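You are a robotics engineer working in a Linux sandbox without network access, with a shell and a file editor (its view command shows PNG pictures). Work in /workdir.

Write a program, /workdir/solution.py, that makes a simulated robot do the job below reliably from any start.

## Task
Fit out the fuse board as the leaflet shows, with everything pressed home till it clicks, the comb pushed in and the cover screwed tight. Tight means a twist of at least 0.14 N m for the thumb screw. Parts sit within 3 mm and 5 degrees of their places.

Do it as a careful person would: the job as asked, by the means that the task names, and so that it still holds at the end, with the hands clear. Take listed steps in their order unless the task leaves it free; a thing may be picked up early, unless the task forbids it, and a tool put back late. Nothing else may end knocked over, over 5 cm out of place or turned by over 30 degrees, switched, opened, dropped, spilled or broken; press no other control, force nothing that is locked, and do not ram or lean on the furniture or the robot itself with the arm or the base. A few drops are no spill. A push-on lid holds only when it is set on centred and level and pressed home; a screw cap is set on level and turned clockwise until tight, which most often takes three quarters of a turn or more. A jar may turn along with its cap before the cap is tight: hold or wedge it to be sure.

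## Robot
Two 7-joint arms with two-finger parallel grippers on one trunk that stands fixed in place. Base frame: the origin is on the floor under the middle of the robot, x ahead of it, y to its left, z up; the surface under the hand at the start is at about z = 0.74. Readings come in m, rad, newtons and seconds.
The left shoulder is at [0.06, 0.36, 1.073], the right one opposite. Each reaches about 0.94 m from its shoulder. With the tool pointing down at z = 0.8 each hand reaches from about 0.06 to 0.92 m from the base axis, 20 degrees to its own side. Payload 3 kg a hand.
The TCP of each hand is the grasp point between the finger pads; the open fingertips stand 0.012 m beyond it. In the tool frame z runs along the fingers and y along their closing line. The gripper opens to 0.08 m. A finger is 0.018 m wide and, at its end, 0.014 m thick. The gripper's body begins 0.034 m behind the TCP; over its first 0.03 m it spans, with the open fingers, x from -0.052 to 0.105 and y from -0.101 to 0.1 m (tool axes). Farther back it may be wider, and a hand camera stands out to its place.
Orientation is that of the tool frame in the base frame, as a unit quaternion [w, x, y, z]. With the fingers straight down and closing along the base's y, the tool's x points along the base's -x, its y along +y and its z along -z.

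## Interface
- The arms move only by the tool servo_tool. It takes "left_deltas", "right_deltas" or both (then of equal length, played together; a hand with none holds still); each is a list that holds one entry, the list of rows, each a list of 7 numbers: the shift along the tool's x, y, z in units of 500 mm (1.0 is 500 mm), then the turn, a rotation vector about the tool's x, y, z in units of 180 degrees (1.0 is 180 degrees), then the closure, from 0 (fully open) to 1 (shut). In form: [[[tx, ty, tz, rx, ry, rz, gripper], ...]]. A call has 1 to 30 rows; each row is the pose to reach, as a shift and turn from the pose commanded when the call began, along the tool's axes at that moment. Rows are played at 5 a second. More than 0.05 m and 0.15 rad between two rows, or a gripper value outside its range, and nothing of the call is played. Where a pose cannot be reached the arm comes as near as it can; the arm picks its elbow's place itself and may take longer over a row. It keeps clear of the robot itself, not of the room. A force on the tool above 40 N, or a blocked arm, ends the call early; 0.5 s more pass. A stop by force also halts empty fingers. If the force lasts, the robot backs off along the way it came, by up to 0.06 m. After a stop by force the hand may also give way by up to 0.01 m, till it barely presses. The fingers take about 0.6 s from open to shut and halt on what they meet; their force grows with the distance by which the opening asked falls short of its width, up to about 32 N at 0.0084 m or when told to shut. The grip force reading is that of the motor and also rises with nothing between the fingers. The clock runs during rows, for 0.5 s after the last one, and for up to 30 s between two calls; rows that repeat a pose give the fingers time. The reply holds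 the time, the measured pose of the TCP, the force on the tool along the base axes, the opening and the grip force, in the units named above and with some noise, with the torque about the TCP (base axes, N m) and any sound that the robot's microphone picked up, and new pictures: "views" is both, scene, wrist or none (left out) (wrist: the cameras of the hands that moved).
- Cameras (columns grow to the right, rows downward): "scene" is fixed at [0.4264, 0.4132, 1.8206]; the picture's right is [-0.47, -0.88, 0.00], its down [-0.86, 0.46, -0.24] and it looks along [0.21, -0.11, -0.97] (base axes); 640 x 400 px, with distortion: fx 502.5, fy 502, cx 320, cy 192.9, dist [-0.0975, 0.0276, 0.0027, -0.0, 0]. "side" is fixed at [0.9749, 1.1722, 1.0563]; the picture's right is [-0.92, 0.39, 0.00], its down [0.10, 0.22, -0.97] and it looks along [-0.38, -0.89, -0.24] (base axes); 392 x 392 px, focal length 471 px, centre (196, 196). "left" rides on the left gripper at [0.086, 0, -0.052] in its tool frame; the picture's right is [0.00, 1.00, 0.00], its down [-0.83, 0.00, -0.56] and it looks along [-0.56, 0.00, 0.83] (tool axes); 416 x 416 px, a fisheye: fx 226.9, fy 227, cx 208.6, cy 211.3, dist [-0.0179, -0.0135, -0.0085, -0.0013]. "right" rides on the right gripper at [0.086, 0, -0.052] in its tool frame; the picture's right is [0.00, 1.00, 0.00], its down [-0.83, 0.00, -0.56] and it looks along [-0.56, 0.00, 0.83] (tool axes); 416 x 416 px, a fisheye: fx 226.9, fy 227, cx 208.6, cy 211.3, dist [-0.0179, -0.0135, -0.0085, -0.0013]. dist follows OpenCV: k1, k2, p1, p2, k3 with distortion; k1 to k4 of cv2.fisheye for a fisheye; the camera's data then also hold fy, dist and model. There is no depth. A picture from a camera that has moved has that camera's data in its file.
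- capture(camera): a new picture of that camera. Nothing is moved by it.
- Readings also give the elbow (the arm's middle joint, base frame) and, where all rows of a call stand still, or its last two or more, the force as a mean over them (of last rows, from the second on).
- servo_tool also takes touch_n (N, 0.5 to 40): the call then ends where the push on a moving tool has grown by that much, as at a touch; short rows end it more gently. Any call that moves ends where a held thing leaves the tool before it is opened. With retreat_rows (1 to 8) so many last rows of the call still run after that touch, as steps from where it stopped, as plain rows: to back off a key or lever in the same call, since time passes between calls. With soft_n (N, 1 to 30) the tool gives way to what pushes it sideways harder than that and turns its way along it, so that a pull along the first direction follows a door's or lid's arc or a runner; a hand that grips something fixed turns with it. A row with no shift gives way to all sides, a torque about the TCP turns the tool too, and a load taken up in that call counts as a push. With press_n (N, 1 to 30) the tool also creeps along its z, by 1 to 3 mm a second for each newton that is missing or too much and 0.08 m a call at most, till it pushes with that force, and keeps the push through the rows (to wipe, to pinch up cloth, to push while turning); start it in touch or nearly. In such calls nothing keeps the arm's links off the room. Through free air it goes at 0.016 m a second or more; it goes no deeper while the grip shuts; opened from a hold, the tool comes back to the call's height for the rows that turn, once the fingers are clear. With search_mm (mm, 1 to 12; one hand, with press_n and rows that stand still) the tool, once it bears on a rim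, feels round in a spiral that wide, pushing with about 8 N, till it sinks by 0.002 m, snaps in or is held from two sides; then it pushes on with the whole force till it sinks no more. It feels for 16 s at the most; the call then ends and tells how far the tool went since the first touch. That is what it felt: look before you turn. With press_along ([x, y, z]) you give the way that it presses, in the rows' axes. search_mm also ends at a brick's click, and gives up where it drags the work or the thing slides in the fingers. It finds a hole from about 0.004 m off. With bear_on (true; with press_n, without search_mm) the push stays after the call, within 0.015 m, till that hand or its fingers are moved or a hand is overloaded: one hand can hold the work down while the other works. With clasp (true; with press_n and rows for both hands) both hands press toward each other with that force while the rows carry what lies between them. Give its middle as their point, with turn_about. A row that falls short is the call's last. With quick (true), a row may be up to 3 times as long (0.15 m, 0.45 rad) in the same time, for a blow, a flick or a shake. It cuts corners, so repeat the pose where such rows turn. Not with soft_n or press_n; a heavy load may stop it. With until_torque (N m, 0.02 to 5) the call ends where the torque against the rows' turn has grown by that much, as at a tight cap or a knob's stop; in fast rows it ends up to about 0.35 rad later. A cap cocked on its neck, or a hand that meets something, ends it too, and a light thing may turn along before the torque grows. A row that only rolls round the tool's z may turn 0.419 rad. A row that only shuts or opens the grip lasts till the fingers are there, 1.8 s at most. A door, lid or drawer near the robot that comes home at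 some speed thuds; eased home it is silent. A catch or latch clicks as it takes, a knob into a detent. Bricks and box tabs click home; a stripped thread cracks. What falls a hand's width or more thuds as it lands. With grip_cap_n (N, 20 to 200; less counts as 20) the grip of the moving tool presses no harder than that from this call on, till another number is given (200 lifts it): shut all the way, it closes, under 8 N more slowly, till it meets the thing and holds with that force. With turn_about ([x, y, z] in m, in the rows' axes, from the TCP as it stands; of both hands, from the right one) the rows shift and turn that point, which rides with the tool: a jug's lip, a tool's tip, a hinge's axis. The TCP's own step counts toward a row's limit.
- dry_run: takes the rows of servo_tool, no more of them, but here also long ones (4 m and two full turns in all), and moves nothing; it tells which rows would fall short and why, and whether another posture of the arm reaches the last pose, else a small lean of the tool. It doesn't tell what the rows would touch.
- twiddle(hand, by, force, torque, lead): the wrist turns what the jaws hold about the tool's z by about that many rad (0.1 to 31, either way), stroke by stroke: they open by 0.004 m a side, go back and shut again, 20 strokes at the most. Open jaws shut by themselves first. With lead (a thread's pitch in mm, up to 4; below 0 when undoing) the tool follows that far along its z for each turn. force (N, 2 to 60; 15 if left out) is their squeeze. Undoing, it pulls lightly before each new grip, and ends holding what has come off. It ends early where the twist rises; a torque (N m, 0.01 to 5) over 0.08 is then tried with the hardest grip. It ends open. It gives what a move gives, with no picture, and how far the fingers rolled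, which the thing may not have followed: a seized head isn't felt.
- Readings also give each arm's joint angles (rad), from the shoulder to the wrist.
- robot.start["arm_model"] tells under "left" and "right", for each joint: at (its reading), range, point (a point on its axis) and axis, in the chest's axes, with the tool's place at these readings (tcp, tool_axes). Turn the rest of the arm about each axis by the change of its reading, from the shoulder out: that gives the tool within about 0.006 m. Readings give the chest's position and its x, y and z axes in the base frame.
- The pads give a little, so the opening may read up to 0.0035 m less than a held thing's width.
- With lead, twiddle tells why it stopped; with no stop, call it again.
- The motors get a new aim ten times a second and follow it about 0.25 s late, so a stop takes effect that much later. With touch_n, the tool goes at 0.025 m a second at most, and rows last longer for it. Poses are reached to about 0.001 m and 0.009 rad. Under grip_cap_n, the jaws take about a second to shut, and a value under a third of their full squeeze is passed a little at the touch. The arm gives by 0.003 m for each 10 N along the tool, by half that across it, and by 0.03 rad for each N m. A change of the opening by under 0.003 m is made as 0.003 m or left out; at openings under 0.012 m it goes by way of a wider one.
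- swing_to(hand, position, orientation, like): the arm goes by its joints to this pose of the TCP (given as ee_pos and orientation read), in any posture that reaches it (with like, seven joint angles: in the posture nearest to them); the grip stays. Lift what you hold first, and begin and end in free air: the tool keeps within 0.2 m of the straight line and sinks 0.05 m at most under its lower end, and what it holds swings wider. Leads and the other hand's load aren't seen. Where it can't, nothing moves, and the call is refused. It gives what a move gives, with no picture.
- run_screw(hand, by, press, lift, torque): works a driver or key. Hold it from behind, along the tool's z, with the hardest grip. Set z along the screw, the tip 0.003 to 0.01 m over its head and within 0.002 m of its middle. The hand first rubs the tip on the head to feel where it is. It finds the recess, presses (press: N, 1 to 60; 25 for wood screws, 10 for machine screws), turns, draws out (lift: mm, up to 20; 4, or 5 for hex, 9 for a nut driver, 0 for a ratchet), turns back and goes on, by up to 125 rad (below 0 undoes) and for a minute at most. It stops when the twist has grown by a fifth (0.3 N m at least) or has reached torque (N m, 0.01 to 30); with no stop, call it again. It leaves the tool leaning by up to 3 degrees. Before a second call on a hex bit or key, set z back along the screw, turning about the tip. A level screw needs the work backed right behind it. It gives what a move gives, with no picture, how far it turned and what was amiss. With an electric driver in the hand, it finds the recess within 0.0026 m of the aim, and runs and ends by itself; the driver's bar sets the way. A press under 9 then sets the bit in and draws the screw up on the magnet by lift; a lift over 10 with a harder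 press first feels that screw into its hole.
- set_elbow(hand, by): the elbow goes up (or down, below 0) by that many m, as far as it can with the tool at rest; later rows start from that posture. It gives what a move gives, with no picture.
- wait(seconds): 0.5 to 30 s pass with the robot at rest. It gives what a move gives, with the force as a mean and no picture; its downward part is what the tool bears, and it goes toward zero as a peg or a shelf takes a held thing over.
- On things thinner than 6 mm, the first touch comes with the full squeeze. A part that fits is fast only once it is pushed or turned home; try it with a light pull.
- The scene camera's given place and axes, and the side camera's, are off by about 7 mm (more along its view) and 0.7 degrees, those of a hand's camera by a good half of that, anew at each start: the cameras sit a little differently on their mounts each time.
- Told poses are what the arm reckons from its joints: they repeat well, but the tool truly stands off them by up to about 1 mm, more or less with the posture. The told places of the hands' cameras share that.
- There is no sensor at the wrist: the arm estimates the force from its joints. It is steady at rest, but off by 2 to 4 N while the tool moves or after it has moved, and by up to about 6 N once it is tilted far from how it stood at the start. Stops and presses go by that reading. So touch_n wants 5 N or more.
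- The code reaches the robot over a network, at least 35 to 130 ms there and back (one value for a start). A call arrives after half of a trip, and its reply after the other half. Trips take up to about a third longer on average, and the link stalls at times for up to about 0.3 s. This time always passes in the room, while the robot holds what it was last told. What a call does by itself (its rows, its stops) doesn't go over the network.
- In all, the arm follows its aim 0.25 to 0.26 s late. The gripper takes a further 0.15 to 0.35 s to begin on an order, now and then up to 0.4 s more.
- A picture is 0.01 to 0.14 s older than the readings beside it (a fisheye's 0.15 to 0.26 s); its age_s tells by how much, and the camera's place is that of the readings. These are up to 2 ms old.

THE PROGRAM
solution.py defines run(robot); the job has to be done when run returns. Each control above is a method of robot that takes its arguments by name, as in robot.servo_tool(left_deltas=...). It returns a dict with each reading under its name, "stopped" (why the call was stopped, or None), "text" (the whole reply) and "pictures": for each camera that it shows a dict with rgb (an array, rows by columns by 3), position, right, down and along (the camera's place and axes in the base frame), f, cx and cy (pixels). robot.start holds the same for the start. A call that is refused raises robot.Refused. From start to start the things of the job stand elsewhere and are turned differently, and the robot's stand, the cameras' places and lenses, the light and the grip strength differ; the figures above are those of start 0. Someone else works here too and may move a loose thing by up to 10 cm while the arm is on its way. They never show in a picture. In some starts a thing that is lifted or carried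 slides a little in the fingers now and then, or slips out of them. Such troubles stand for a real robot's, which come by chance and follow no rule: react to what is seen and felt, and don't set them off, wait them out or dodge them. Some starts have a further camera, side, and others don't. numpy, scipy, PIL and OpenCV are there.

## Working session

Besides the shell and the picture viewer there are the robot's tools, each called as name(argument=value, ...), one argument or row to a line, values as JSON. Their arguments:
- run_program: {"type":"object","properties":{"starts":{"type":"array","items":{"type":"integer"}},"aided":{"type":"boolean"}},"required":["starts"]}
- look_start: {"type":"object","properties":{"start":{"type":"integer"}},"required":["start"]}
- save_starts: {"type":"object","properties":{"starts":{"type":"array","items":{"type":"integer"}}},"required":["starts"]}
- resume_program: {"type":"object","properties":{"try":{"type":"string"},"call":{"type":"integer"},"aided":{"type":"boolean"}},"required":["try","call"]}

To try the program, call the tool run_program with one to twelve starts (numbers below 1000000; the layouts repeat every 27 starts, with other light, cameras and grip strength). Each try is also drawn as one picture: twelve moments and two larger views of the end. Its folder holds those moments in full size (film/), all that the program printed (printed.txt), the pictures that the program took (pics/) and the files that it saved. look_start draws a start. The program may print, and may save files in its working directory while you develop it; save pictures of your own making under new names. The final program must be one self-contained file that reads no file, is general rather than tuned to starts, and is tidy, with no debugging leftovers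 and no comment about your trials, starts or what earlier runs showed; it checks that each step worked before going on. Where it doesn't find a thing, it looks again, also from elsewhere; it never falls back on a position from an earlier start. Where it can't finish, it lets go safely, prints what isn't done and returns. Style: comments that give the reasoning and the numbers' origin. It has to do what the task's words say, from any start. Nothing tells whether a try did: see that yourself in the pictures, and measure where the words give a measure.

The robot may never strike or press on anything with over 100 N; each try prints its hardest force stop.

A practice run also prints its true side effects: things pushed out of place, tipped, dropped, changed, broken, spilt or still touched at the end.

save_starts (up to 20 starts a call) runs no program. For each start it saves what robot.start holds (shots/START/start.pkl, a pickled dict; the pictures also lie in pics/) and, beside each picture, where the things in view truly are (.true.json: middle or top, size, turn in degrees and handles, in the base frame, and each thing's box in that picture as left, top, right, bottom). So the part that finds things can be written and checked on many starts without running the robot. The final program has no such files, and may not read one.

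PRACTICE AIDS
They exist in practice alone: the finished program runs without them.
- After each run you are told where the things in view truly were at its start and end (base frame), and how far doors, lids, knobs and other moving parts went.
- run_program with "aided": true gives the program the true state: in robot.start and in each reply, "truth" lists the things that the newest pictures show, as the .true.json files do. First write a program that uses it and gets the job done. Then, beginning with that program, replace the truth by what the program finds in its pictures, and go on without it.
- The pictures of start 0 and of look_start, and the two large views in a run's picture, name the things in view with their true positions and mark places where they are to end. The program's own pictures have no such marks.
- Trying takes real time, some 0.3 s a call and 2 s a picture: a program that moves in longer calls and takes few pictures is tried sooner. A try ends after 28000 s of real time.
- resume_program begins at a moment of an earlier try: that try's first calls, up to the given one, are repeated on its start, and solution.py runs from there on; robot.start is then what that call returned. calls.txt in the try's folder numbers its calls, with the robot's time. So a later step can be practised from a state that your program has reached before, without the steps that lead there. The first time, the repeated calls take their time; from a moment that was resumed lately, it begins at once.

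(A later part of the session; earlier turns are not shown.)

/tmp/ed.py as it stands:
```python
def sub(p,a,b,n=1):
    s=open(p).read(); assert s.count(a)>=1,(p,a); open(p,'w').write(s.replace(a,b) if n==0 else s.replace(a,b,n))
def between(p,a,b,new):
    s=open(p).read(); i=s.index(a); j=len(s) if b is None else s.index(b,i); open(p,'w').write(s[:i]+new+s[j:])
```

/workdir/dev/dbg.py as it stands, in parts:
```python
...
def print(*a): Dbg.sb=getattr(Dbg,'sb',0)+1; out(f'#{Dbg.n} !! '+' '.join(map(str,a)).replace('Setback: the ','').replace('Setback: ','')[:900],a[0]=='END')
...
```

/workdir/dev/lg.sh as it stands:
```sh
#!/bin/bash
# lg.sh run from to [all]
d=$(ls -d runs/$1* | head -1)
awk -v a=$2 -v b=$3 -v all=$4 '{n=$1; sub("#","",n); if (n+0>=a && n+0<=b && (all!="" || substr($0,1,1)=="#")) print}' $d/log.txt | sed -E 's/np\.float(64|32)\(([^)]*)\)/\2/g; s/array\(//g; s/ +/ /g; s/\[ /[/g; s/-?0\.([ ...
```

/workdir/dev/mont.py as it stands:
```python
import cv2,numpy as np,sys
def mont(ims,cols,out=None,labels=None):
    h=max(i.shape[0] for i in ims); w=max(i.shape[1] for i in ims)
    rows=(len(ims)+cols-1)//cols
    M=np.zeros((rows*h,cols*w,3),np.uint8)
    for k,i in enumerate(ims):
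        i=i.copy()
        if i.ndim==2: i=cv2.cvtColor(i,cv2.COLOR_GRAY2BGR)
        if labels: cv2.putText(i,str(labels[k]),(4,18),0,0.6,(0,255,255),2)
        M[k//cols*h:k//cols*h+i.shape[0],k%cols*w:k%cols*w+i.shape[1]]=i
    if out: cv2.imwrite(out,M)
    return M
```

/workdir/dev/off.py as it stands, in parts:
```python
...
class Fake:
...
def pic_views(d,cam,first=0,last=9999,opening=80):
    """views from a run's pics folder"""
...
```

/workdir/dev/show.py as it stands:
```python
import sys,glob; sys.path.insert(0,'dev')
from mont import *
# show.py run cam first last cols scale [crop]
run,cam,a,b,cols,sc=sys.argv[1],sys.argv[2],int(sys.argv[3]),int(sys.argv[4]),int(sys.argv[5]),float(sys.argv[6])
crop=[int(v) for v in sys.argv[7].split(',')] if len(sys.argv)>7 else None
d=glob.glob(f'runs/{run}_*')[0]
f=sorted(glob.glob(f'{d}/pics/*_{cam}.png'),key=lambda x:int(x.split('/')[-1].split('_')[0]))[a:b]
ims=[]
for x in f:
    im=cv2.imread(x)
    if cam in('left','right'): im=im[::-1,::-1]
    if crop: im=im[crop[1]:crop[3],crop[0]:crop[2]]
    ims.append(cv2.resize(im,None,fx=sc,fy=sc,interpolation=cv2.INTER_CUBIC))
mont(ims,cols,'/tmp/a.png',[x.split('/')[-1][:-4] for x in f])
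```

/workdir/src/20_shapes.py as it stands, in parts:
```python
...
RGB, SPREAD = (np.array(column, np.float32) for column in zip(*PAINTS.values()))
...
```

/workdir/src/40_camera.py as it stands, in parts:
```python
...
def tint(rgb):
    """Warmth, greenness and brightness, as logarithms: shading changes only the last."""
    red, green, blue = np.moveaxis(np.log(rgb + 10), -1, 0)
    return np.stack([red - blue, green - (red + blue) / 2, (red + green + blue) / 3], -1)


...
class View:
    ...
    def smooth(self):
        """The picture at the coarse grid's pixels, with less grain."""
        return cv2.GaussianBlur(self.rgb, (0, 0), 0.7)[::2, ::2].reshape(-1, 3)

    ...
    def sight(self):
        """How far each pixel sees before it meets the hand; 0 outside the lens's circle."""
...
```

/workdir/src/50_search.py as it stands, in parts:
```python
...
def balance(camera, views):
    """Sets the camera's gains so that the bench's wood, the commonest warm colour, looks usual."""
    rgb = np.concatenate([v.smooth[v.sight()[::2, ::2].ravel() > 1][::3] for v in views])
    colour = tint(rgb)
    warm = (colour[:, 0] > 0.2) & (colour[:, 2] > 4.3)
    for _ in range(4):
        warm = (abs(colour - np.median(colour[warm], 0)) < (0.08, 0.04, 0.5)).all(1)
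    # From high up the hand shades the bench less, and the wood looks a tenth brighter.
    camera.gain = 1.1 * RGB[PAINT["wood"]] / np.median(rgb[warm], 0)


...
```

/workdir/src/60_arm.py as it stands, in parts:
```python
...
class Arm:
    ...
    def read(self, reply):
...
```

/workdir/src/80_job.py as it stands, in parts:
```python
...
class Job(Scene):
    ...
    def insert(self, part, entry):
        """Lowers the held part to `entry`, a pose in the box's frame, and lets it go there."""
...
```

run_program(
  starts=[5,19,21,6,9,14],
)

```text
start 5: the program ran to its end; ended at 1155 s after 588 calls; force stops 2, the hardest at 41 N; side effects: none; picture: runs/023_start5/film.png
truly, at the start (base frame, m): fuse board box middle [0.694, 0.239, 0.771], turned -134.0 degrees; comb busbar middle [0.53, 0.277, 0.748], turned -140.0 degrees; cable entry plate middle [0.568, 0.455, 0.753], turned -138.0 degrees; cable entry plate middle [0.578, 0.384, 0.753], turned -141.0 degrees; fuse board cover middle [0.922, 0.465, 0.763], turned -119.0 degrees; red main switch middle [0.604, -0.055, 0.778], turned -153.0 degrees; blue residual current switch middle [0.581, 0.101, 0.778], turned -127.0 degrees; yellow twenty-five amp breaker middle [0.533, 0.05, 0.778], turned -144.0 degrees; blue twenty amp breaker middle [0.491, 0.188, 0.778], turned -137.0 degrees; grey sixteen amp breaker middle [0.398, 0.081, 0.778], turned -129.0 degrees; grey sixteen amp breaker middle [0.457, 0.149, 0.778], turned -136.0 degrees; red ten amp breaker middle [0.421, 0.12, 0.778], turned -142.0 degrees; green six amp breaker middle [0.528, -0.102, 0.778], turned -122.0 degrees; blue neutral bar middle [0.446, 0.321, 0.752], turned -140.0 degrees; green earth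 bar middle [0.315, 0.187, 0.752], turned -144.0 degrees; blanking plug middle [0.688, 0.473, 0.748], turned -155.0 degrees
truly, at the end (base frame, m): fuse board box middle [0.683, 0.255, 0.771], turned -136.0 degrees; comb busbar middle [0.648, 0.277, 0.774], turned -136.0 degrees; cable entry plate middle [0.713, 0.152, 0.761], turned -136.0 degrees; cable entry plate middle [0.784, 0.222, 0.761], turned -136.0 degrees; fuse board cover middle [0.683, 0.255, 0.797], turned -136.0 degrees; red main switch middle [0.747, 0.317, 0.785], turned -136.0 degrees; blue residual current switch middle [0.721, 0.292, 0.785], turned -136.0 degrees; yellow twenty-five amp breaker middle [0.702, 0.273, 0.785], turned -136.0 degrees; blue twenty amp breaker middle [0.689, 0.261, 0.785], turned -136.0 degrees; grey sixteen amp breaker middle [0.677, 0.248, 0.785], turned -136.0 degrees; grey sixteen amp breaker middle [0.664, 0.236, 0.785], turned -136.0 degrees; red ten amp breaker middle [0.651, 0.224, 0.785], turned -136.0 degrees; green six amp breaker middle [0.638, 0.211, 0.784], turned -136.0 degrees; blue neutral bar middle [0.766, 0.244, 0.756], turned -136.0 degrees; green earth bar middle [0.692, 0.171, 0.756], turned 44.0 degrees; blanking plug middle [0.613, 0.187, 0.808], turned -136.0 degrees
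#588 !! END [] real 1072 setbacks 9

start 19: the program ran to its end; ended at 1017 s after 530 calls; force stops 0; side effects: none; picture: runs/023_start19/film.png
truly, at the start (base frame, m): fuse board box middle [0.692, 0.251, 0.771], turned -139.0 degrees; comb busbar middle [0.507, 0.322, 0.748], turned -134.0 degrees; cable entry plate middle [0.63, 0.446, 0.753], turned -117.0 degrees; cable entry plate middle [0.635, 0.379, 0.753], turned -130.0 degrees; fuse board cover middle [0.935, 0.485, 0.763], turned -129.0 degrees; red main switch middle [0.512, 0.021, 0.778], turned -123.0 degrees; blue residual current switch middle [0.586, 0.077, 0.778], turned -127.0 degrees; yellow twenty-five amp breaker middle [0.419, 0.071, 0.778], turned -121.0 degrees; blue twenty amp breaker middle [0.504, 0.186, 0.778], turned -117.0 degrees; grey sixteen amp breaker middle [0.357, 0.041, 0.778], turned -165.0 degrees; grey sixteen amp breaker middle [0.461, 0.148, 0.778], turned -140.0 degrees; red ten amp breaker middle [0.448, 0.109, 0.778], turned -135.0 degrees; green six amp breaker middle [0.504, -0.098, 0.778], turned -162.0 degrees; blue neutral bar middle [0.421, 0.218, 0.752], turned -133.0 degrees; green earth bar middle [0.332, 0.14, 0.752], turned -175.0 degrees; blanking plug middle [0.695, 0.479, 0.748], turned -125.0 degrees
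truly, at the end (base frame, m): fuse board box middle [0.681, 0.253, 0.771], turned -138.0 degrees; comb busbar middle [0.647, 0.277, 0.774], turned -138.0 degrees; cable entry plate middle [0.78, 0.216, 0.761], turned -138.0 degrees; cable entry plate middle [0.706, 0.15, 0.761], turned -138.0 degrees; fuse board cover middle [0.681, 0.253, 0.797], turned -138.0 degrees; red main switch middle [0.747, 0.313, 0.785], turned -138.0 degrees; blue residual current switch middle [0.721, 0.289, 0.785], turned -138.0 degrees; yellow twenty-five amp breaker middle [0.701, 0.271, 0.785], turned -138.0 degrees; blue twenty amp breaker middle [0.688, 0.259, 0.785], turned -138.0 degrees; grey sixteen amp breaker middle [0.674, 0.247, 0.785], turned -138.0 degrees; grey sixteen amp breaker middle [0.661, 0.236, 0.785], turned -138.0 degrees; red ten amp breaker middle [0.648, 0.224, 0.785], turned -138.0 degrees; green six amp breaker middle [0.634, 0.212, 0.785], turned -138.0 degrees; blue neutral bar middle [0.764, 0.239, 0.756], turned -138.0 degrees; green earth bar middle [0.686, 0.17, 0.756], turned -138.0 degrees; blanking plug middle [0.608, 0.188, 0.808], turned 42.0 degrees
#530 !! END [] real 952 setbacks 4

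start 21: the program ran to its end; ended at 936 s after 370 calls; force stops 0; side effects: none; picture: runs/023_start21/film.png
truly, at the start (base frame, m): fuse board box middle [0.715, 0.217, 0.771], turned -137.0 degrees; comb busbar middle [0.556, 0.296, 0.748], turned -143.0 degrees; cable entry plate middle [0.572, 0.386, 0.753], turned -124.0 degrees; cable entry plate middle [0.693, 0.387, 0.753], turned -138.0 degrees; fuse board cover middle [0.923, 0.454, 0.763], turned -140.0 degrees; red main switch middle [0.512, 0.023, 0.778], turned -148.0 degrees; blue residual current switch middle [0.581, 0.072, 0.778], turned -143.0 degrees; yellow twenty-five amp breaker middle [0.415, 0.077, 0.778], turned -141.0 degrees; blue twenty amp breaker middle [0.492, 0.184, 0.778], turned -134.0 degrees; grey sixteen amp breaker middle [0.362, 0.063, 0.778], turned -134.0 degrees; grey sixteen amp breaker middle [0.489, 0.124, 0.778], turned -132.0 degrees; red ten amp breaker middle [0.427, 0.128, 0.778], turned -136.0 degrees; green six amp breaker middle [0.583, -0.094, 0.778], turned -139.0 degrees; blue neutral bar middle [0.496, 0.323, 0.752], turned -112.0 degrees; green earth bar middle [0.348, 0.193, 0.752], turned -153.0 degrees; blanking plug middle [0.642, 0.438, 0.748], turned -161.0 degrees
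truly, at the end (base frame, m): fuse board box middle [0.7, 0.229, 0.771], turned -136.0 degrees; comb busbar middle [0.556, 0.296, 0.748], turned -143.0 degrees; cable entry plate middle [0.8, 0.197, 0.761], turned -136.0 degrees; cable entry plate middle [0.729, 0.128, 0.761], turned -136.0 degrees; fuse board cover middle [0.923, 0.454, 0.763], turned -140.0 degrees; red main switch middle [0.764, 0.291, 0.785], turned -136.0 degrees; blue residual current switch middle [0.738, 0.266, 0.785], turned -136.0 degrees; yellow twenty-five amp breaker middle [0.719, 0.248, 0.785], turned -136.0 degrees; blue twenty amp breaker middle [0.706, 0.236, 0.785], turned -136.0 degrees; grey sixteen amp breaker middle [0.641, 0.225, 0.772], turned 34.0 degrees; grey sixteen amp breaker middle [0.693, 0.223, 0.785], turned -136.0 degrees; red ten amp breaker middle [0.435, -0.033, 0.778], turned -46.0 degrees; green six amp breaker middle [0.583, -0.094, 0.778], turned -139.0 degrees; blue neutral bar middle [0.783, 0.218, 0.756], turned -136.0 degrees; green earth bar middle [0.708, 0.146, 0.756], turned -136.0 degrees; blanking plug middle [0.642, 0.438, 0.748], turned -161.0 degrees
#370 !! END ['grey breaker 8'] real 874 setbacks 19

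start 6: the program ran to its end; ended at 656 s after 370 calls; force stops 0; side effects: none; picture: runs/023_start6/film.png
truly, at the start (base frame, m): fuse board box middle [0.702, 0.26, 0.771], turned -140.0 degrees; comb busbar middle [0.532, 0.333, 0.748], turned -130.0 degrees; cable entry plate middle [0.628, 0.495, 0.753], turned -122.0 degrees; cable entry plate middle [0.648, 0.437, 0.753], turned -109.0 degrees; fuse board cover middle [0.902, 0.488, 0.763], turned -135.0 degrees; red main switch middle [0.541, 0.025, 0.778], turned -113.0 degrees; blue residual current switch middle [0.597, 0.074, 0.778], turned -124.0 degrees; yellow twenty-five amp breaker middle [0.402, 0.085, 0.778], turned -133.0 degrees; blue twenty amp breaker middle [0.517, 0.193, 0.778], turned -120.0 degrees; grey sixteen amp breaker middle [0.362, -0.006, 0.778], turned -104.0 degrees; grey sixteen amp breaker middle [0.482, 0.14, 0.778], turned -135.0 degrees; red ten amp breaker middle [0.442, 0.12, 0.778], turned -139.0 degrees; green six amp breaker middle [0.53, -0.052, 0.778], turned -130.0 degrees; blue neutral bar middle [0.43, 0.306, 0.752], turned -134.0 degrees; green earth bar middle [0.291, 0.149, 0.752], turned -115.0 degrees; blanking plug middle [0.689, 0.477, 0.748], turned -135.0 degrees
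truly, at the end (base frame, m): fuse board box middle [0.671, 0.273, 0.771], turned -141.0 degrees; comb busbar middle [0.638, 0.299, 0.774], turned -141.0 degrees; cable entry plate middle [0.769, 0.231, 0.761], turned -141.0 degrees; cable entry plate middle [0.691, 0.169, 0.761], turned -141.0 degrees; fuse board cover middle [0.67, 0.273, 0.797], turned -141.0 degrees; red main switch middle [0.741, 0.329, 0.785], turned -141.0 degrees; blue residual current switch middle [0.713, 0.307, 0.785], turned -141.0 degrees; yellow twenty-five amp breaker middle [0.692, 0.29, 0.785], turned -141.0 degrees; blue twenty amp breaker middle [0.678, 0.279, 0.785], turned -141.0 degrees; grey sixteen amp breaker middle [0.65, 0.257, 0.785], turned -141.0 degrees; grey sixteen amp breaker middle [0.664, 0.268, 0.785], turned -141.0 degrees; red ten amp breaker middle [0.636, 0.246, 0.785], turned -141.0 degrees; green six amp breaker middle [0.623, 0.234, 0.785], turned -141.0 degrees; blue neutral bar middle [0.753, 0.254, 0.756], turned 39.0 degrees; green earth bar middle [0.672, 0.189, 0.756], turned 39.0 degrees; blanking plug middle [0.594, 0.212, 0.808], turned -141.0 degrees
#370 !! END ['thumb screw 1'] real 649 setbacks 3

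start 9: the program ran to its end; ended at 431 s after 215 calls; force stops 0; side effects: none; picture: runs/023_start9/film.png
truly, at the start (base frame, m): fuse board box middle [0.72, 0.237, 0.771], turned -138.0 degrees; comb busbar middle [0.554, 0.331, 0.748], turned -124.0 degrees; cable entry plate middle [0.539, 0.392, 0.753], turned -136.0 degrees; cable entry plate middle [0.7, 0.409, 0.753], turned -139.0 degrees; fuse board cover middle [0.907, 0.455, 0.763], turned -135.0 degrees; red main switch middle [0.558, -0.021, 0.778], turned -148.0 degrees; blue residual current switch middle [0.6, 0.052, 0.778], turned -140.0 degrees; yellow twenty-five amp breaker middle [0.41, 0.074, 0.778], turned -143.0 degrees; blue twenty amp breaker middle [0.532, 0.181, 0.778], turned -136.0 degrees; grey sixteen amp breaker middle [0.333, 0.037, 0.778], turned -118.0 degrees; grey sixteen amp breaker middle [0.481, 0.138, 0.778], turned -132.0 degrees; red ten amp breaker middle [0.495, 0.059, 0.778], turned -138.0 degrees; green six amp breaker middle [0.517, -0.068, 0.778], turned -134.0 degrees; blue neutral bar middle [0.426, 0.312, 0.752], turned -139.0 degrees; green earth bar middle [0.356, 0.17, 0.752], turned -150.0 degrees; blanking plug middle [0.675, 0.463, 0.748], turned -116.0 degrees
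truly, at the end (base frame, m): fuse board box middle [0.716, 0.235, 0.771], turned -138.0 degrees; comb busbar middle [0.554, 0.331, 0.748], turned -124.0 degrees; cable entry plate middle [0.539, 0.392, 0.753], turned -136.0 degrees; cable entry plate middle [0.7, 0.409, 0.753], turned -139.0 degrees; fuse board cover middle [0.907, 0.455, 0.763], turned -135.0 degrees; red main switch middle [0.558, -0.021, 0.778], turned -148.0 degrees; blue residual current switch middle [0.6, 0.052, 0.778], turned -140.0 degrees; yellow twenty-five amp breaker middle [0.41, 0.074, 0.778], turned -143.0 degrees; blue twenty amp breaker middle [0.532, 0.181, 0.778], turned -136.0 degrees; grey sixteen amp breaker middle [0.333, 0.037, 0.778], turned -118.0 degrees; grey sixteen amp breaker middle [0.481, 0.138, 0.778], turned -132.0 degrees; red ten amp breaker middle [0.495, 0.059, 0.778], turned -138.0 degrees; green six amp breaker middle [0.517, -0.068, 0.778], turned -134.0 degrees; blue neutral bar middle [0.63, 0.417, 0.746], turned 95.0 degrees; green earth bar middle [0.356, 0.17, 0.752], turned -150.0 degrees; blanking plug middle [0.675, 0.463, 0.748], turned -116.0 degrees
#215 !! END ['neutral bar'] real 375 setbacks 7

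start 14: the program ran to its end; ended at 2848 s after 1617 calls; force stops 0; side effects: none; picture: runs/023_start14/film.png
truly, at the start (base frame, m): fuse board box middle [0.698, 0.252, 0.771], turned -137.0 degrees; comb busbar middle [0.532, 0.328, 0.748], turned -130.0 degrees; cable entry plate middle [0.605, 0.415, 0.753], turned -112.0 degrees; cable entry plate middle [0.609, 0.348, 0.753], turned -141.0 degrees; fuse board cover middle [0.916, 0.482, 0.763], turned -127.0 degrees; red main switch middle [0.514, 0.012, 0.778], turned -122.0 degrees; blue residual current switch middle [0.579, 0.085, 0.778], turned -133.0 degrees; yellow twenty-five amp breaker middle [0.401, 0.071, 0.778], turned -131.0 degrees; blue twenty amp breaker middle [0.499, 0.196, 0.778], turned -114.0 degrees; grey sixteen amp breaker middle [0.438, -0.045, 0.778], turned -140.0 degrees; grey sixteen amp breaker middle [0.473, 0.146, 0.778], turned -125.0 degrees; red ten amp breaker middle [0.433, 0.108, 0.778], turned -126.0 degrees; green six amp breaker middle [0.508, -0.056, 0.778], turned -136.0 degrees; blue neutral bar middle [0.432, 0.239, 0.752], turned -125.0 degrees; green earth bar middle [0.317, 0.09, 0.752], turned -140.0 degrees; blanking plug middle [0.678, 0.442, 0.748], turned -168.0 degrees
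truly, at the end (base frame, m): fuse board box middle [0.698, 0.252, 0.771], turned -137.0 degrees; comb busbar middle [0.532, 0.328, 0.748], turned -130.0 degrees; cable entry plate middle [0.605, 0.415, 0.753], turned -112.0 degrees; cable entry plate middle [0.609, 0.348, 0.753], turned -141.0 degrees; fuse board cover middle [0.916, 0.482, 0.763], turned -127.0 degrees; red main switch middle [0.514, 0.012, 0.778], turned -122.0 degrees; blue residual current switch middle [0.579, 0.085, 0.778], turned -133.0 degrees; yellow twenty-five amp breaker middle [0.401, 0.071, 0.778], turned -131.0 degrees; blue twenty amp breaker middle [0.499, 0.196, 0.778], turned -114.0 degrees; grey sixteen amp breaker middle [0.438, -0.045, 0.778], turned -140.0 degrees; grey sixteen amp breaker middle [0.473, 0.146, 0.778], turned -125.0 degrees; red ten amp breaker middle [0.433, 0.108, 0.778], turned -126.0 degrees; green six amp breaker middle [0.508, -0.056, 0.778], turned -136.0 degrees; blue neutral bar middle [0.432, 0.239, 0.752], turned -125.0 degrees; green earth bar middle [0.317, 0.09, 0.752], turned -140.0 degrees; blanking plug middle [0.678, 0.442, 0.748], turned -168.0 degrees
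#1617 !! END ['neutral bar'] real 2064 setbacks 30
```

```bash
cd /workdir; for s in 5 19 21 6 9 14; do echo "== $s"; grep -h '!!' runs/023_start$s/log.txt | cut -c1-200 | head -22 | tr '\n' ';'; echo; done; dev/lg.sh 023_start14 0 60
```

```text
== 5
#331 !! blanking plug 11 is not in its place;#358 !! blanking plug 11 did not come between the fingers;#375 !! blanking plug 11 did not go in;#379 !! blanking plug 11 did not go in;#391 !! stopped in row 4 (left hand): the force on the tool passed its limit at 40 N (the readings are from after the stop); the commanded pose is now the measured one;#405 !! blanking plug 12 did not come between the fingers;#433 !! blanking plug 11 did not come between the fingers;#464 !! blanking plug 12 is not where it was;#480 !! blanking plug 12 did not come between the fingers;#588 !! END [] real 1072 setbacks 9;
== 19
#343 !! blanking plug 11 did not come between the fingers;#375 !! blanking plug 11 is not in its place;#408 !! blanking plug 12 did not come between the fingers;#424 !! blanking plug 12 did not come between the fingers;#530 !! END [] real 952 setbacks 4;
== 21
#68 !! red breaker 9 has slid in the fingers;#152 !! part has slipped out of the fingers;#236 !! part has slipped out of the fingers;#253 !! grey breaker 7 did not go in;#264 !! grey breaker 8 cannot be gripped where it seems to be;#271 !! grey breaker 8 cannot be gripped where it seems to be;#278 !! grey breaker 8 cannot be gripped where it seems to be;#285 !! grey breaker 8 cannot be gripped where it seems to be;#292 !! grey breaker 8 cannot be gripped where it seems to be;#299 !! grey breaker 8 cannot be gripped where it seems to be;#306 !! grey breaker 8 cannot be gripped where it seems to be;#313 !! grey breaker 8 cannot be gripped where it seems to be;#320 !! grey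 breaker 8 cannot be gripped where it seems to be;#327 !! grey breaker 8 cannot be gripped where it seems to be;#334 !! grey breaker 8 cannot be gripped where it seems to be;#341 !! grey breaker 8 cannot be gripped where it seems to be;#348 !! grey breaker 8 cannot be gripped where it seems to be;#355 !! grey breaker 8 cannot be gripped where it seems to be;#362 !! grey breaker 8 cannot be gripped where it seems to be;#370 !! END ['grey breaker 8'] real 874 setbacks 19;
== 6
#299 !! cover has slid in the fingers;#364 !! thumb screw 1 is not where it was;#370 !!  job.stand_clear() |                 ~~~~~~~~^^ |   File "solution.py", line 1743, in work |     self.attempt(self.step, part) |     ~~~~~~~~~~~~^^^^^^^^^^^^^^^^^ |   File "solution.py", line ;#370 !! END ['thumb screw 1'] real 649 setbacks 3;
== 9
#46 !! neutral bar has slid in the fingers;#62 !! neutral bar has slid in the fingers;#65 !! neutral bar has slid in the fingers;#75 !! neutral bar did not go in;#85 !! neutral bar did not go in;#107 !! part has slipped out of the fingers;#134 !! part has slipped out of the fingers;#215 !! END ['neutral bar'] real 375 setbacks 7;
== 14
#53 !! box or the leaflet was not found;#107 !! box or the leaflet was not found;#161 !! box or the leaflet was not found;#215 !! box or the leaflet was not found;#269 !! box or the leaflet was not found;#323 !! box or the leaflet was not found;#377 !! box or the leaflet was not found;#431 !! box or the leaflet was not found;#485 !! box or the leaflet was not found;#539 !! box or the leaflet was not found;#593 !! box or the leaflet was not found;#647 !! box or the leaflet was not found;#701 !! box or the leaflet was not found;#755 !! box or the leaflet was not found;#809 !! box or the leaflet was not found;#862 !! box or the leaflet was not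 found;#916 !! box or the leaflet was not found;#969 !! box or the leaflet was not found;#1023 !! box or the leaflet was not found;#1077 !! box or the leaflet was not found;#1131 !! box or the leaflet was not found;#1185 !! box or the leaflet was not found;
#19 survey merits=[-0.04, 0.53]
#36 survey merits=[-0.04, 0.35]
#53 survey merits=[-0.06, 0.19]
#53 !! box or the leaflet was not found
```

```bash
cd /workdir && python dev/show.py 023_start14 left 1 9 4 0.8 2>&1 || true; python - <<'EOF'
import sys,glob; sys.path.insert(0,'dev')
from mont import *
f=sorted(glob.glob('runs/023_start14/pics/*_left.png'),key=lambda x:int(x.split('/')[-1].split('_')[0]))[1:9]
mont([cv2.imread(x)[::-1,::-1] for x in f],4,'/tmp/a.png')
EOF
```

```text
Traceback (most recent call last):
  File "/workdir/dev/show.py", line 6, in <module>
    d=glob.glob(f'runs/{run}_*')[0]
      ~~~~~~~~~~~~~~~~~~~~~~~~~~^^^
IndexError: list index out of range
```

View /tmp/a.png

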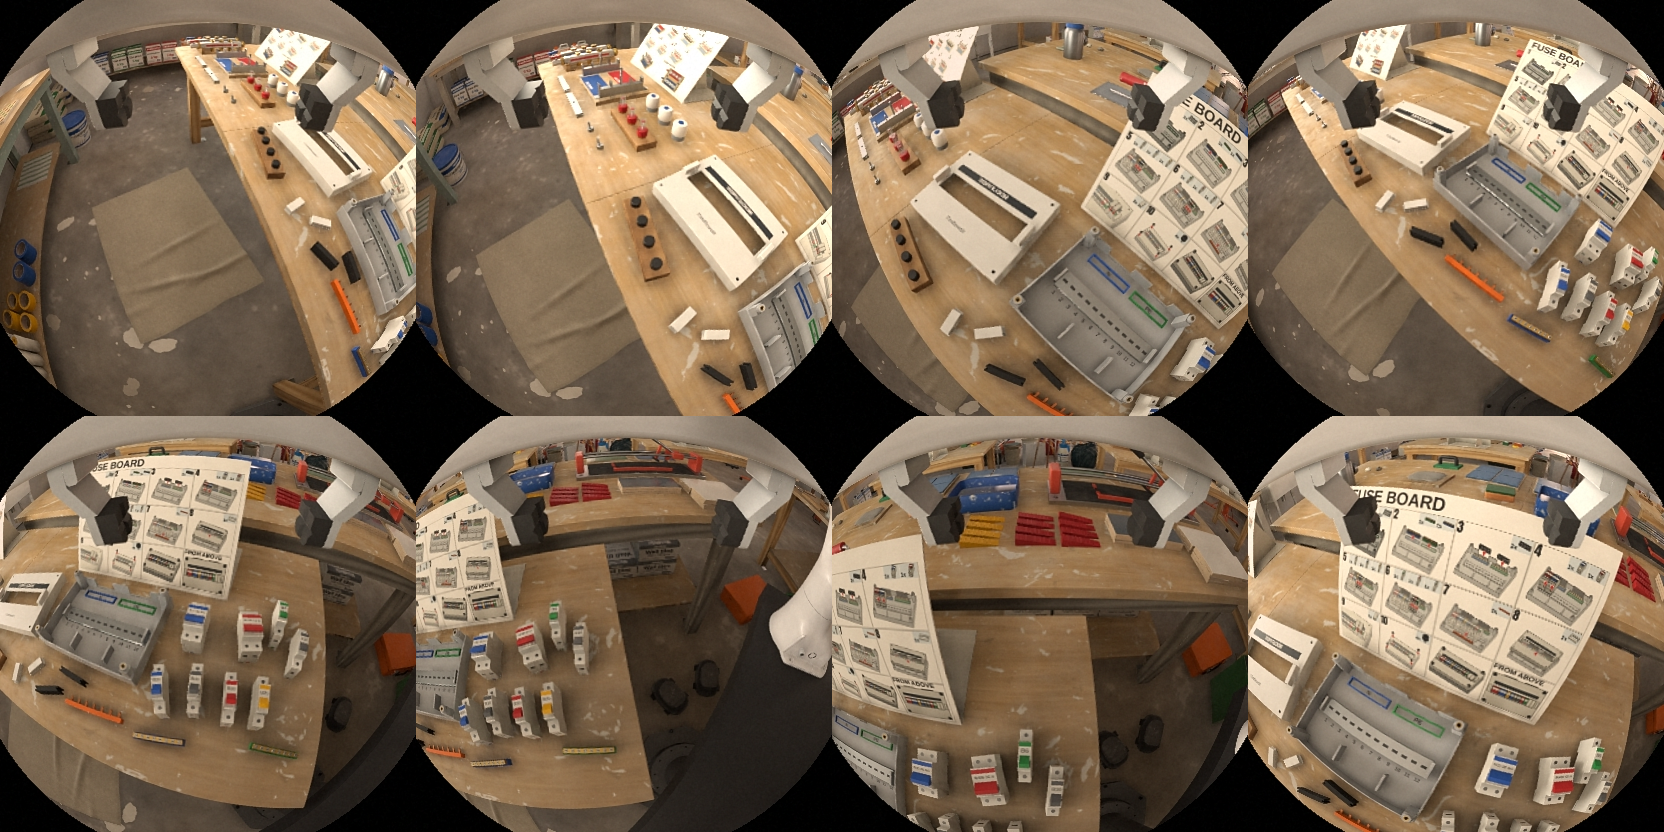

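```bash
cd /workdir && cat > /tmp/q.py <<'EOF'
exec(open('dev/off.py').read())
np.set_printoptions(precision=2)
ims=[]
for d in sorted(glob.glob('runs/023_*'))+['runs/022_start3']+sorted(glob.glob('runs/013_*')):
    job=Job(Fake()); V=pic_views(d,job.camera,1,24)[:8]
    balance(job.camera,V)
    rgb = np.concatenate([v.smooth[v.sight()[::2, ::2].ravel() > 1][::3] for v in V]); c=tint(rgb); c=c[c[:,2]>4.3]
    h,_,_=np.histogram2d(c[:,1],c[:,0],(100,240),((-.15,.15),(-.2,1)))
    im=cv2.applyColorMap(np.uint8(np.sqrt(h/h.max())*255),cv2.COLORMAP_INFERNO)
    w=tint(1.1*RGB[0]/job.camera.gain); cv2.circle(im,(int((w[0]+.2)*200),int((w[1]+.15)/.003)),4,(0,255,0))
    ims.append(im); print(d[5:],job.camera.gain,np.percentile(c[:,0],[50,70,80,90]),w[0].round(2))
mont(ims,5,'/tmp/a.png')
EOF
python /tmp/q.py
```

```text
023_start14 [1.17 1.18 1.15] [0.38 0.53 0.57 0.61] 0.35
023_start19 [0.97 0.98 1.02] [0.21 0.38 0.42 0.46] 0.42
023_start21 [0.94 0.95 0.96] [0.2  0.36 0.39 0.43] 0.39
023_start5 [1.02 1.04 1.08] [0.22 0.38 0.42 0.46] 0.42
023_start6 [1.29 1.22 1.17] [0.07 0.23 0.27 0.31] 0.28
023_start9 [1.   0.97 0.92] [0.09 0.26 0.3  0.34] 0.3
022_start3 [1.2  1.13 1.05] [0.04 0.2  0.24 0.28] 0.24
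013_start0 [0.96 0.94 0.91] [0.13 0.28 0.32 0.37] 0.32
013_start1 [1.09 1.07 1.01] [0.1  0.26 0.3  0.35] 0.3
013_start11 [1.06 1.05 1.03] [0.15 0.31 0.34 0.38] 0.34
013_start13 [1.27 1.28 1.24] [0.16 0.31 0.35 0.39] 0.35
013_start16 [1.17 1.04 1.03] [0.06 0.22 0.26 0.3 ] 0.26
013_start17 [1.13 1.07 0.96] [0.02 0.19 0.22 0.26] 0.22
013_start2 [0.94 0.92 0.87] [0.12 0.26 0.3  0.34] 0.3
013_start21 [0.97 0.98 0.99] [0.2  0.36 0.39 0.43] 0.39
013_start3 [1.23 1.16 1.07] [0.03 0.2  0.24 0.28] 0.24
013_start4 [0.94 0.99 1.04] [0.26 0.42 0.46 0.5 ] 0.46
013_start5 [1.   1.02 1.06] [0.22 0.38 0.42 0.46] 0.42
013_start8 [1.17 1.19 1.22] [0.17 0.35 0.4  0.43] 0.4
```

View /tmp/a.png

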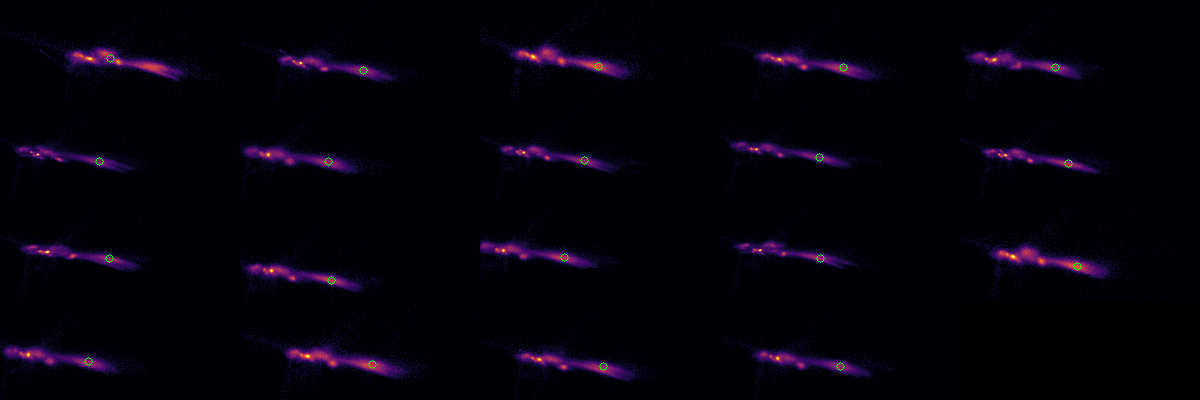

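```bash
cd /workdir && python - <<'EOF'
exec(open('/tmp/ed.py').read())
sub('src/50_search.py','''so that the bench's wood, the commonest warm colour, looks usual."""''','''so that the bench's wood, the warmest third of the room, looks usual."""''')
sub('src/50_search.py','''    warm = (colour[:, 0] > 0.2) & (colour[:, 2] > 4.3)
''','''    lit = colour[:, 2] > np.percentile(colour[:, 2], 25)
    warm = lit & (colour[:, 0] > np.percentile(colour[lit, 0], 65))
''')
EOF
python /tmp/q.py | cut -c1-32 | tr '\n' ' '; echo; dev/lg.sh 023_start5 300 500 | grep -v 'review \|measure box\|STATE'
```

```text
023_start14 [0.91 1.01 1.14] [0. 023_start19 [0.97 0.98 1.02] [0. 023_start21 [0.94 0.95 0.96] [0. 023_start5 [1.02 1.04 1.08] [0.2 023_start6 [1.29 1.22 1.17] [0.0 023_start9 [1.   0.97 0.92] [0.0 022_start3 [1.2  1.13 1.05] [0.0 013_start0 [0.96 0.94 0.91] [0.1 013_start1 [1.09 1.07 1.01] [0.1 013_start11 [1.06 1.05 1.03] [0. 013_start13 [1.27 1.28 1.24] [0. 013_start16 [1.17 1.04 1.03] [0. 013_start17 [1.13 1.07 0.96] [0. 013_start2 [0.94 0.92 0.87] [0.1 013_start21 [0.97 0.98 0.99] [0. 013_start3 [1.23 1.16 1.07] [0.0 013_start4 [0.94 0.99 1.04] [0.2 013_start5 [1.   1.02 1.06] [0.2 013_start8 [1.17 1.19 1.22] [0.1 
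#305 HOME cover 
#305 plan blanking plug 11 hold=(1.4, [3. , 0 , 20.5, 0 , -180 , 0 ]), 58, None)
#308 measure blanking plug 11 m1.6 e0.72 [-0.8 0.2 0 0 0 0 ]
#310 measure blanking plug 11 m1.44 e0.71 [-0.1 0 0 0 0 0.1]
#312 gripped opening=44.1 width=44.5 off=[0.4 0.3 0.4 -0.1 0.1 -0.1]
#315 hold blanking plug 11 m1.23 e0.61 drift=0.96 [0.5 0.4 -0.2 -0.1 -1.1 0.1]
#317 hold blanking plug 11 m1.05 e0.63 drift=1.02 [1. 0.3 -0.5 -0.3 -1.6 0.1]
#319 lowered proud=4.26 entry=[0 0 1. 0 0 180] at=[-0.8 0.1 4.3 0 0 179.9]
#320 hold blanking plug 11 m1.08 e0.64 drift=0.86 [1.3 0.2 -0.7 -0.1 -1.9 0 ]
#321 felt proud=-1.34 at=[1.9 4.9 -1.3 0 0 179.9]
#325 pressed clicked=False
#331 measure blanking plug 11 m0.84 e0.57 [-3.2 -1. 0 0 0 -1.2]
#331 confirm blanking plug 11 offset=[3.2 1. 1. 0 0 -1.2]
#331 !! blanking plug 11 is not in its place
#337 seek blanking plug 11 found=[(0.55, [623.9, 162.9, 765.8, -84.1, 37.7, -37.7]), (0.59, [752.0, 386.9, 832.5, 157.6, -75.2, 6.7]), (0.73, [762.3, 401.6, 816.8, 64.1, 
#337 plan blanking plug 11 hold=(4.9, [0 , 0 , 13.5, -127.3, 127.3, 0 ]), 31, None)
#339 measure blanking plug 11 m1.72 e0.82 [1.1 0.6 0 0 0 -0.1]
#341 measure blanking plug 11 m1.66 e0.74 [-0.2 0.1 0 0 0 -0.1]
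#343 gripped opening=17.1 width=17.1 off=[0.2 0.1 0 0 0.3 -0.1]
#347 hold blanking plug 11 m1.58 e0.54 drift=0.65 [0.3 -0.2 -0.1 0.1 0.7 -0.1]
#348 set down blanking plug 11 at=[464.3 90.3 740 -0.2 0 56. ]
#350 plan blanking plug 11 hold=(1.4, [-3.5, 0 , 20.5, 180 , 0 , 0 ]), 58, None)
#353 measure blanking plug 11 m1.57 e0.58 [0.4 0.7 0 0 0 0 ]
#355 measure blanking plug 11 m1.58 e0.61 [0 -0.1 0 0 0 0.1]
#357 gripped opening=51.0 width=44.5 off=[-0.1 0.1 -0.5 -0.1 0.2 0.2]
#358 !! blanking plug 11 did not come between the fingers
#365 seek blanking plug 11 found=[(1.68, [463.6, 91.4, 740.0, -0.0, 0.0, 55.9]), (1.61, [463.3, 91.0, 739.9, -1.0, 2.3, 56.1])]
#365 plan blanking plug 11 hold=(1.4, [-3.5, 0 , 20.5, 0 , 180 , 0 ]), 58, None)
#367 measure blanking plug 11 m1.48 e0.75 [0.1 0.3 0 0 0 0.1]
#369 measure blanking plug 11 m1.32 e0.7 [-0.1 0 0 0 0 0 ]
#371 gripped opening=44.1 width=44.5 off=[-0.3 -1. 0.3 -0.1 -0.2 0 ]
#374 hold blanking plug 11 m1.28 e0.66 drift=0.85 [-2.2 0.1 1.7 -0.1 0.7 0.1]
#375 !! blanking plug 11 did not go in
#378 hold blanking plug 11 m1.34 e0.71 drift=0.74 [-2.2 -0.1 1.4 0 0.9 0.2]
#379 !! blanking plug 11 did not go in
#383 hold blanking plug 11 m1.26 e0.63 drift=0.39 [0.9 0.1 -0.2 0 -1.4 0 ]
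#386 hold blanking plug 11 m1.41 e0.73 drift=0.73 [-0.4 -0.1 0.9 -0.1 -0.5 0.2]
#388 hold blanking plug 11 m1.15 e0.53 drift=0.57 [-1.1 0 0.8 -0.5 0.9 0.3]
#388 seek box found=[(1.41, [684.7, 249.1, 740.0, 0.0, -0.0, -135.0])]
#388 seek blanking plug 12 found=[(0.95, [631.2, 133.3, 740.0, 0.0, 0.0, 42.4]), (1.22, [618.6, 182.7, 807.8, -34.0, 86.0, 34.2]), (1.22, [618.6, 182.7, 807.8, -34.0, 86.
#390 hold blanking plug 11 m1.08 e0.72 drift=0.87 [-2.2 -0.1 1.6 -0.1 0.8 0.1]
#391 !! stopped in row 4 (left hand): the force on the tool passed its limit at 40 N (the readings are from after the stop); the commanded pose is now the measured one
#394 hold blanking plug 11 m1.2 e0.72 drift=0.78 [-2.2 -0.1 1.5 0 1.2 0.1]
#395 set down blanking plug 11 at=[494. 60 740.1 -0.1 -0.1 55.1]
#397 plan blanking plug 12 hold=(10.0, [-12. , 0 , 8.5, 126.6, 0 , 128. ]), 66, None)
#400 measure blanking plug 12 m0.92 e0.62 [0 -0.4 0.6 1.1 0 0 ]
#402 measure blanking plug 12 m0.86 e0.56 [0 -0.1 0.3 -0.3 0 0 ]
#404 gripped opening=44.1 width=51.6 off=[0 -0.3 0.3 0.2 -0.1 0 ]
#405 !! blanking plug 12 did not come between the fingers
#412 seek blanking plug 12 found=[(1.01, [498.4, 68.6, 748.6, 43.0, -82.3, 43.0]), (1.08, [625.0, 187.8, 798.8, -0.1, 1.4, 44.0]), (0.8, [619.4, 179.8, 803.9, -146.6, -58
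#412 plan blanking plug 12 hold=(5.0, [-0.5, 0 , 20.5, 0 , 178.7, 0 ]), 58, None)
#414 measure blanking plug 12 m0.84 e0.6 [-0.5 0.2 0 0 0 0.4]
#416 measure blanking plug 12 m0.84 e0.59 [0.3 0 0 0 0 -0.2]
#418 gripped opening=44.1 width=44.5 off=[-0.1 1.2 1. -0.3 -0.2 0.1]
#422 hold blanking plug 12 m1.78 e0.72 drift=2.47 [-1.4 -0.1 2.8 0.2 -1.2 -0.1]
#423 set down blanking plug 12 at=[434.9 -69.9 740.7 0 -0.1 -48.8]
#425 plan blanking plug 11 hold=(1.4, [-3. , 0 , 20.5, 0 , 180 , 0 ]), 58, None)
#428 measure blanking plug 11 m1.42 e0.76 [-1.1 -0.8 0 0 0 -0.1]
#430 measure blanking plug 11 m1.41 e0.7 [-0.1 0 0 0 0 0.1]
#432 gripped opening=48.0 width=44.5 off=[-0.1 -0.9 -0.1 0.4 -0.2 0 ]
#433 !! blanking plug 11 did not come between the fingers
#442 seek blanking plug 11 found=[(1.52, [485.3, 56.2, 748.5, -93.9, -49.2, -93.9]), (1.45, [485.4, 56.1, 748.3, -95.1, -51.2, -93.1])]
#442 plan blanking plug 11 hold=(1.4, [3. , 0 , 20.5, 0 , -180 , 0 ]), 58, None)
#444 measure blanking plug 11 m1.45 e0.64 [0.8 -0.3 0 0 0 0.2]
#446 measure blanking plug 11 m1.4 e0.58 [0.1 0 0 0 0 0.1]
#448 gripped opening=44.1 width=44.5 off=[0.2 -0.5 0.5 0.2 -0.1 -0.2]
#452 hold blanking plug 11 m1.23 e0.66 drift=1.1 [1. -0.3 -0.1 0 -3.7 0.2]
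#454 hold blanking plug 11 m1.17 e0.77 drift=2.44 [0.3 -0.2 1. 0.3 1.2 -0.2]
#456 lowered proud=0.33 entry=[0 0 1. 0 0 0] at=[0 0.6 0.4 -0.2 0.2 -0.2]
#457 pressed clicked=True
#460 HOME blanking plug 11 
#460 plan blanking plug 12 hold=(8.4, [5. , 0 , 8.5, 69.3, -69.3, -69.3]), 31, None)
#462 measure blanking plug 12 m1.56 e0.58 [0 -1. 0.1 -0.2 0 0 ]
#464 measure blanking plug 12 m0.32 e0.3 [0 0 0 0 0 0]
#464 !! blanking plug 12 is not where it was
#473 seek blanking plug 12 found=[(1.72, [455.4, -23.1, 740.0, -0.0, 0.0, 64.0]), (1.64, [455.5, -23.1, 740.2, -0.3, -0.0, 64.1])]
#473 plan blanking plug 12 hold=(1.4, [-3.5, 0 , 20.5, 0 , 180 , 0 ]), 58, None)
#475 measure blanking plug 12 m1.44 e0.77 [0.7 -0.1 0 0 0 0.3]
#477 measure blanking plug 12 m1.23 e0.57 [-0.5 0.2 0 0 0 0 ]
#479 gripped opening=48.0 width=44.5 off=[0 -0.2 -0.2 0.1 0.1 0.3]
#480 !! blanking plug 12 did not come between the fingers
#490 seek blanking plug 12 found=[(1.7, [453.8, -22.4, 740.0, 0.0, -0.0, 64.4]), (1.63, [453.8, -22.3, 740.1, 0.4, -0.1, 64.5])]
#490 plan blanking plug 12 hold=(1.4, [3.5, 0 , 20.5, 180 , 0 , 0 ]), 58, None)
#493 measure blanking plug 12 m1.61 e0.71 [-0.4 -0.3 0 0 0 0.5]
#495 measure blanking plug 12 m1.58 e0.67 [-0.2 0.1 0 0 0 -0.2]
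#497 gripped opening=44.1 width=44.5 off=[-0.4 -0.2 0.8 -0.1 -0.2 -0.1]
```

```bash
cd /workdir && W=330 dev/lg.sh 023_start5 318 326 all | grep -v '^#'; for s in 5 19 21 6; do echo "== $s"; dev/lg.sh 023_start$s 0 999 | grep 'lowered\|felt\|clicked=False\|HOME\|!!' | sed -E 's/entry=\[[^]]*\]//; s/lowered proud=/L/; s/felt proud=/F/; s/at=\[([^ ]*) ([^ ]*) [^]]*\]/(\1,\2)/; s/^#[0-9]* //; s/HOME (.*)/\1\n/; s/pressed clicked=False/NOCLICK/; s/!! .*/!!/' | tr '\n' ' ' | sed -E 's/  +/ /g'; echo; done
```

```text
 318 servo l t570 touch_n=8 p[623. 195.8 827.8] f[0.5 0.8 1. ] o44.1 
 319 servo l t572 touch_n=6 p[624. 196.1 825.3] f[0.1 -0.1 1.7] o44.1 ['row 2 : TOUCH;']
 321 servo l t580 press_n=8 search_mm=2.5 p[625.4 190.8 819.7] f[-1.2 0.7 8.2] o44.1 ['the left tool went since the first touch: [0.0013, -0.005, -0.0054]', 'row 2 : it sank and bears again, or is held from two sides; the commanded pose is now th']
 322 servo l t582 press_n=2 p[625.4 190.8 819.7] f[0.3 -0.1 2. ] o44.1 
 323 servo l t584 press_n=30 p[625.7 190.7 819.5] f[-3.1 1. 25.6] o44.1 
 324 servo l t595 press_n=8 search_mm=2 p[626.8 190.6 819.7] f[-0.1 1.1 8.9] o44.1 ['the left tool went since the first touch: [0.0012, -0.0002, 0.0002]', 'row 2 : it sank and bears again, or is held from two sides; the commanded pose is now th']
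 325 servo l t597 press_n=30 p[628.2 190.9 819.4] f[-3.1 1.9 24.2] o44.1 ['stops so far: 1, the hardest at 41 N', 'row 8 : the force on the tool passed its limit at 41 N (the readings are from after the ']
 326 servo l t599 press_n=2 p[628.1 190.6 819.3] f[-1. 1.7 2. ] o44.1 ['stops so far: 1, the hardest at 41 N']
== 5
L-0.03 (-0.8,0.3) neutral bar L2.7 (0,0.4) F-0.9 (-2.5,-1.9) earth bar L-0.12 (-0.2,0.2) NOCLICK left entry plate L0.67 (-0.1,0.3) NOCLICK right entry plate L0.42 (0.3,0.5) main switch L0.62 (0.2,0.5) residual current switch L0.94 (0.1,0.3) yellow breaker 5 L0.35 (0.2,0.4) blue breaker 6 L0.25 (0.1,0.3) grey breaker 7 L0.14 (0.6,0.1) grey breaker 8 L0.34 (0.1,0.4) red breaker 9 L-1.28 (-0.3,-0.1) green breaker 10 L0.6 (0.5,0.3) comb L-0.41 (0.5,1.3) cover L4.26 (-0.8,0.1) F-1.34 (1.9,4.9) NOCLICK !! !! !! !! !! !! !! L0.33 (0,0.6) blanking plug 11 !! !! L0.22 (0.7,0.5) blanking plug 12 L6.1 (-0.4,0.9) F0.21 (-0.6,0.4) thumb screw 1 L5.01 (0.2,-0.5) F-0.49 (1.1,-0.5) thumb screw 2 L1.52 (0.7,-0.2) thumb screw 3 L4.72 (0.4,0.7) F-0.1 (-4.4,-1.2) thumb screw 4 !! 
== 19
L1.7 (-1.,1.) neutral bar L1.87 (-0.8,0.5) earth bar L-0.5 (0.9,0) NOCLICK left entry plate L-0.88 (0,0.2) NOCLICK right entry plate L0.5 (-0.3,0.3) main switch L0.36 (-0.1,-0.3) residual current switch L-0.07 (-0.8,0.6) yellow breaker 5 L0.5 (-0.2,0.3) blue breaker 6 L0.18 (0,-0.6) grey breaker 7 L0.21 (0.1,0.3) grey breaker 8 L0.3 (0.1,-0.2) red breaker 9 L0.7 (-0.1,-0.5) green breaker 10 L0.19 (0.2,0.4) comb L0.11 (-0.2,1.) cover !! L3.78 (0.5,0.4) F-1.21 (5.5,3.9) NOCLICK !! L0.49 (0.2,0.1) blanking plug 11 !! !! L-0.13 (-0.1,0.5) blanking plug 12 L0.93 (0.2,0.9) thumb screw 1 L10.53 (-0.7,-0.6) F0.72 (-0.5,0.4) thumb screw 2 L5.73 (0.4,0.1) F0.13 (1.1,-0.7) thumb screw 3 L5.03 (0.1,-0.1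) F-0.07 (0.3,-0.2) thumb screw 4 !! 
== 21
L1.81 (-0.1,0.4) neutral bar !! L2.54 (0.2,0.2) F-1.68 (-2.6,-2.6) earth bar L8.69 (0.1,0) F-5.28 (-0.8,-2.7) NOCLICK left entry plate L0.0 (-0.1,0.5) NOCLICK right entry plate !! L1.28 (-0.2,0.9) main switch L0.56 (0.3,-0.8) residual current switch L0.67 (-0.3,0.9) yellow breaker 5 L0.33 (0.1,0.3) blue breaker 6 !! !! L0.66 (-0.2,0.8) grey breaker 7 !! !! !! !! !! !! !! !! !! !! !! !! !! !! !! !! 
== 6
L-0.01 (-0.4,0.5) neutral bar L2.12 (0,0.4) earth bar L-0.39 (0.2,-0.5) NOCLICK left entry plate L0.24 (-0.3,-0.1) NOCLICK right entry plate L-0.07 (0.6,0.9) main switch L0.85 (0,-0.2) residual current switch L0.39 (0.2,0.4) yellow breaker 5 L0.04 (-0.3,1.) blue breaker 6 L-0.0 (-0.6,0.6) grey breaker 7 L0.87 (-0.3,0.7) grey breaker 8 L0.19 (0,0.9) red breaker 9 L-0.24 (0.1,0.1) green breaker 10 L0.27 (0.5,1.) comb !! L18.57 (-0.4,-1.3) F-5.73 (-1.9,0) cover L-0.2 (0.8,0.6) blanking plug 11 L-0.29 (1.,-0.2) blanking plug 12 !! !! !! 
```

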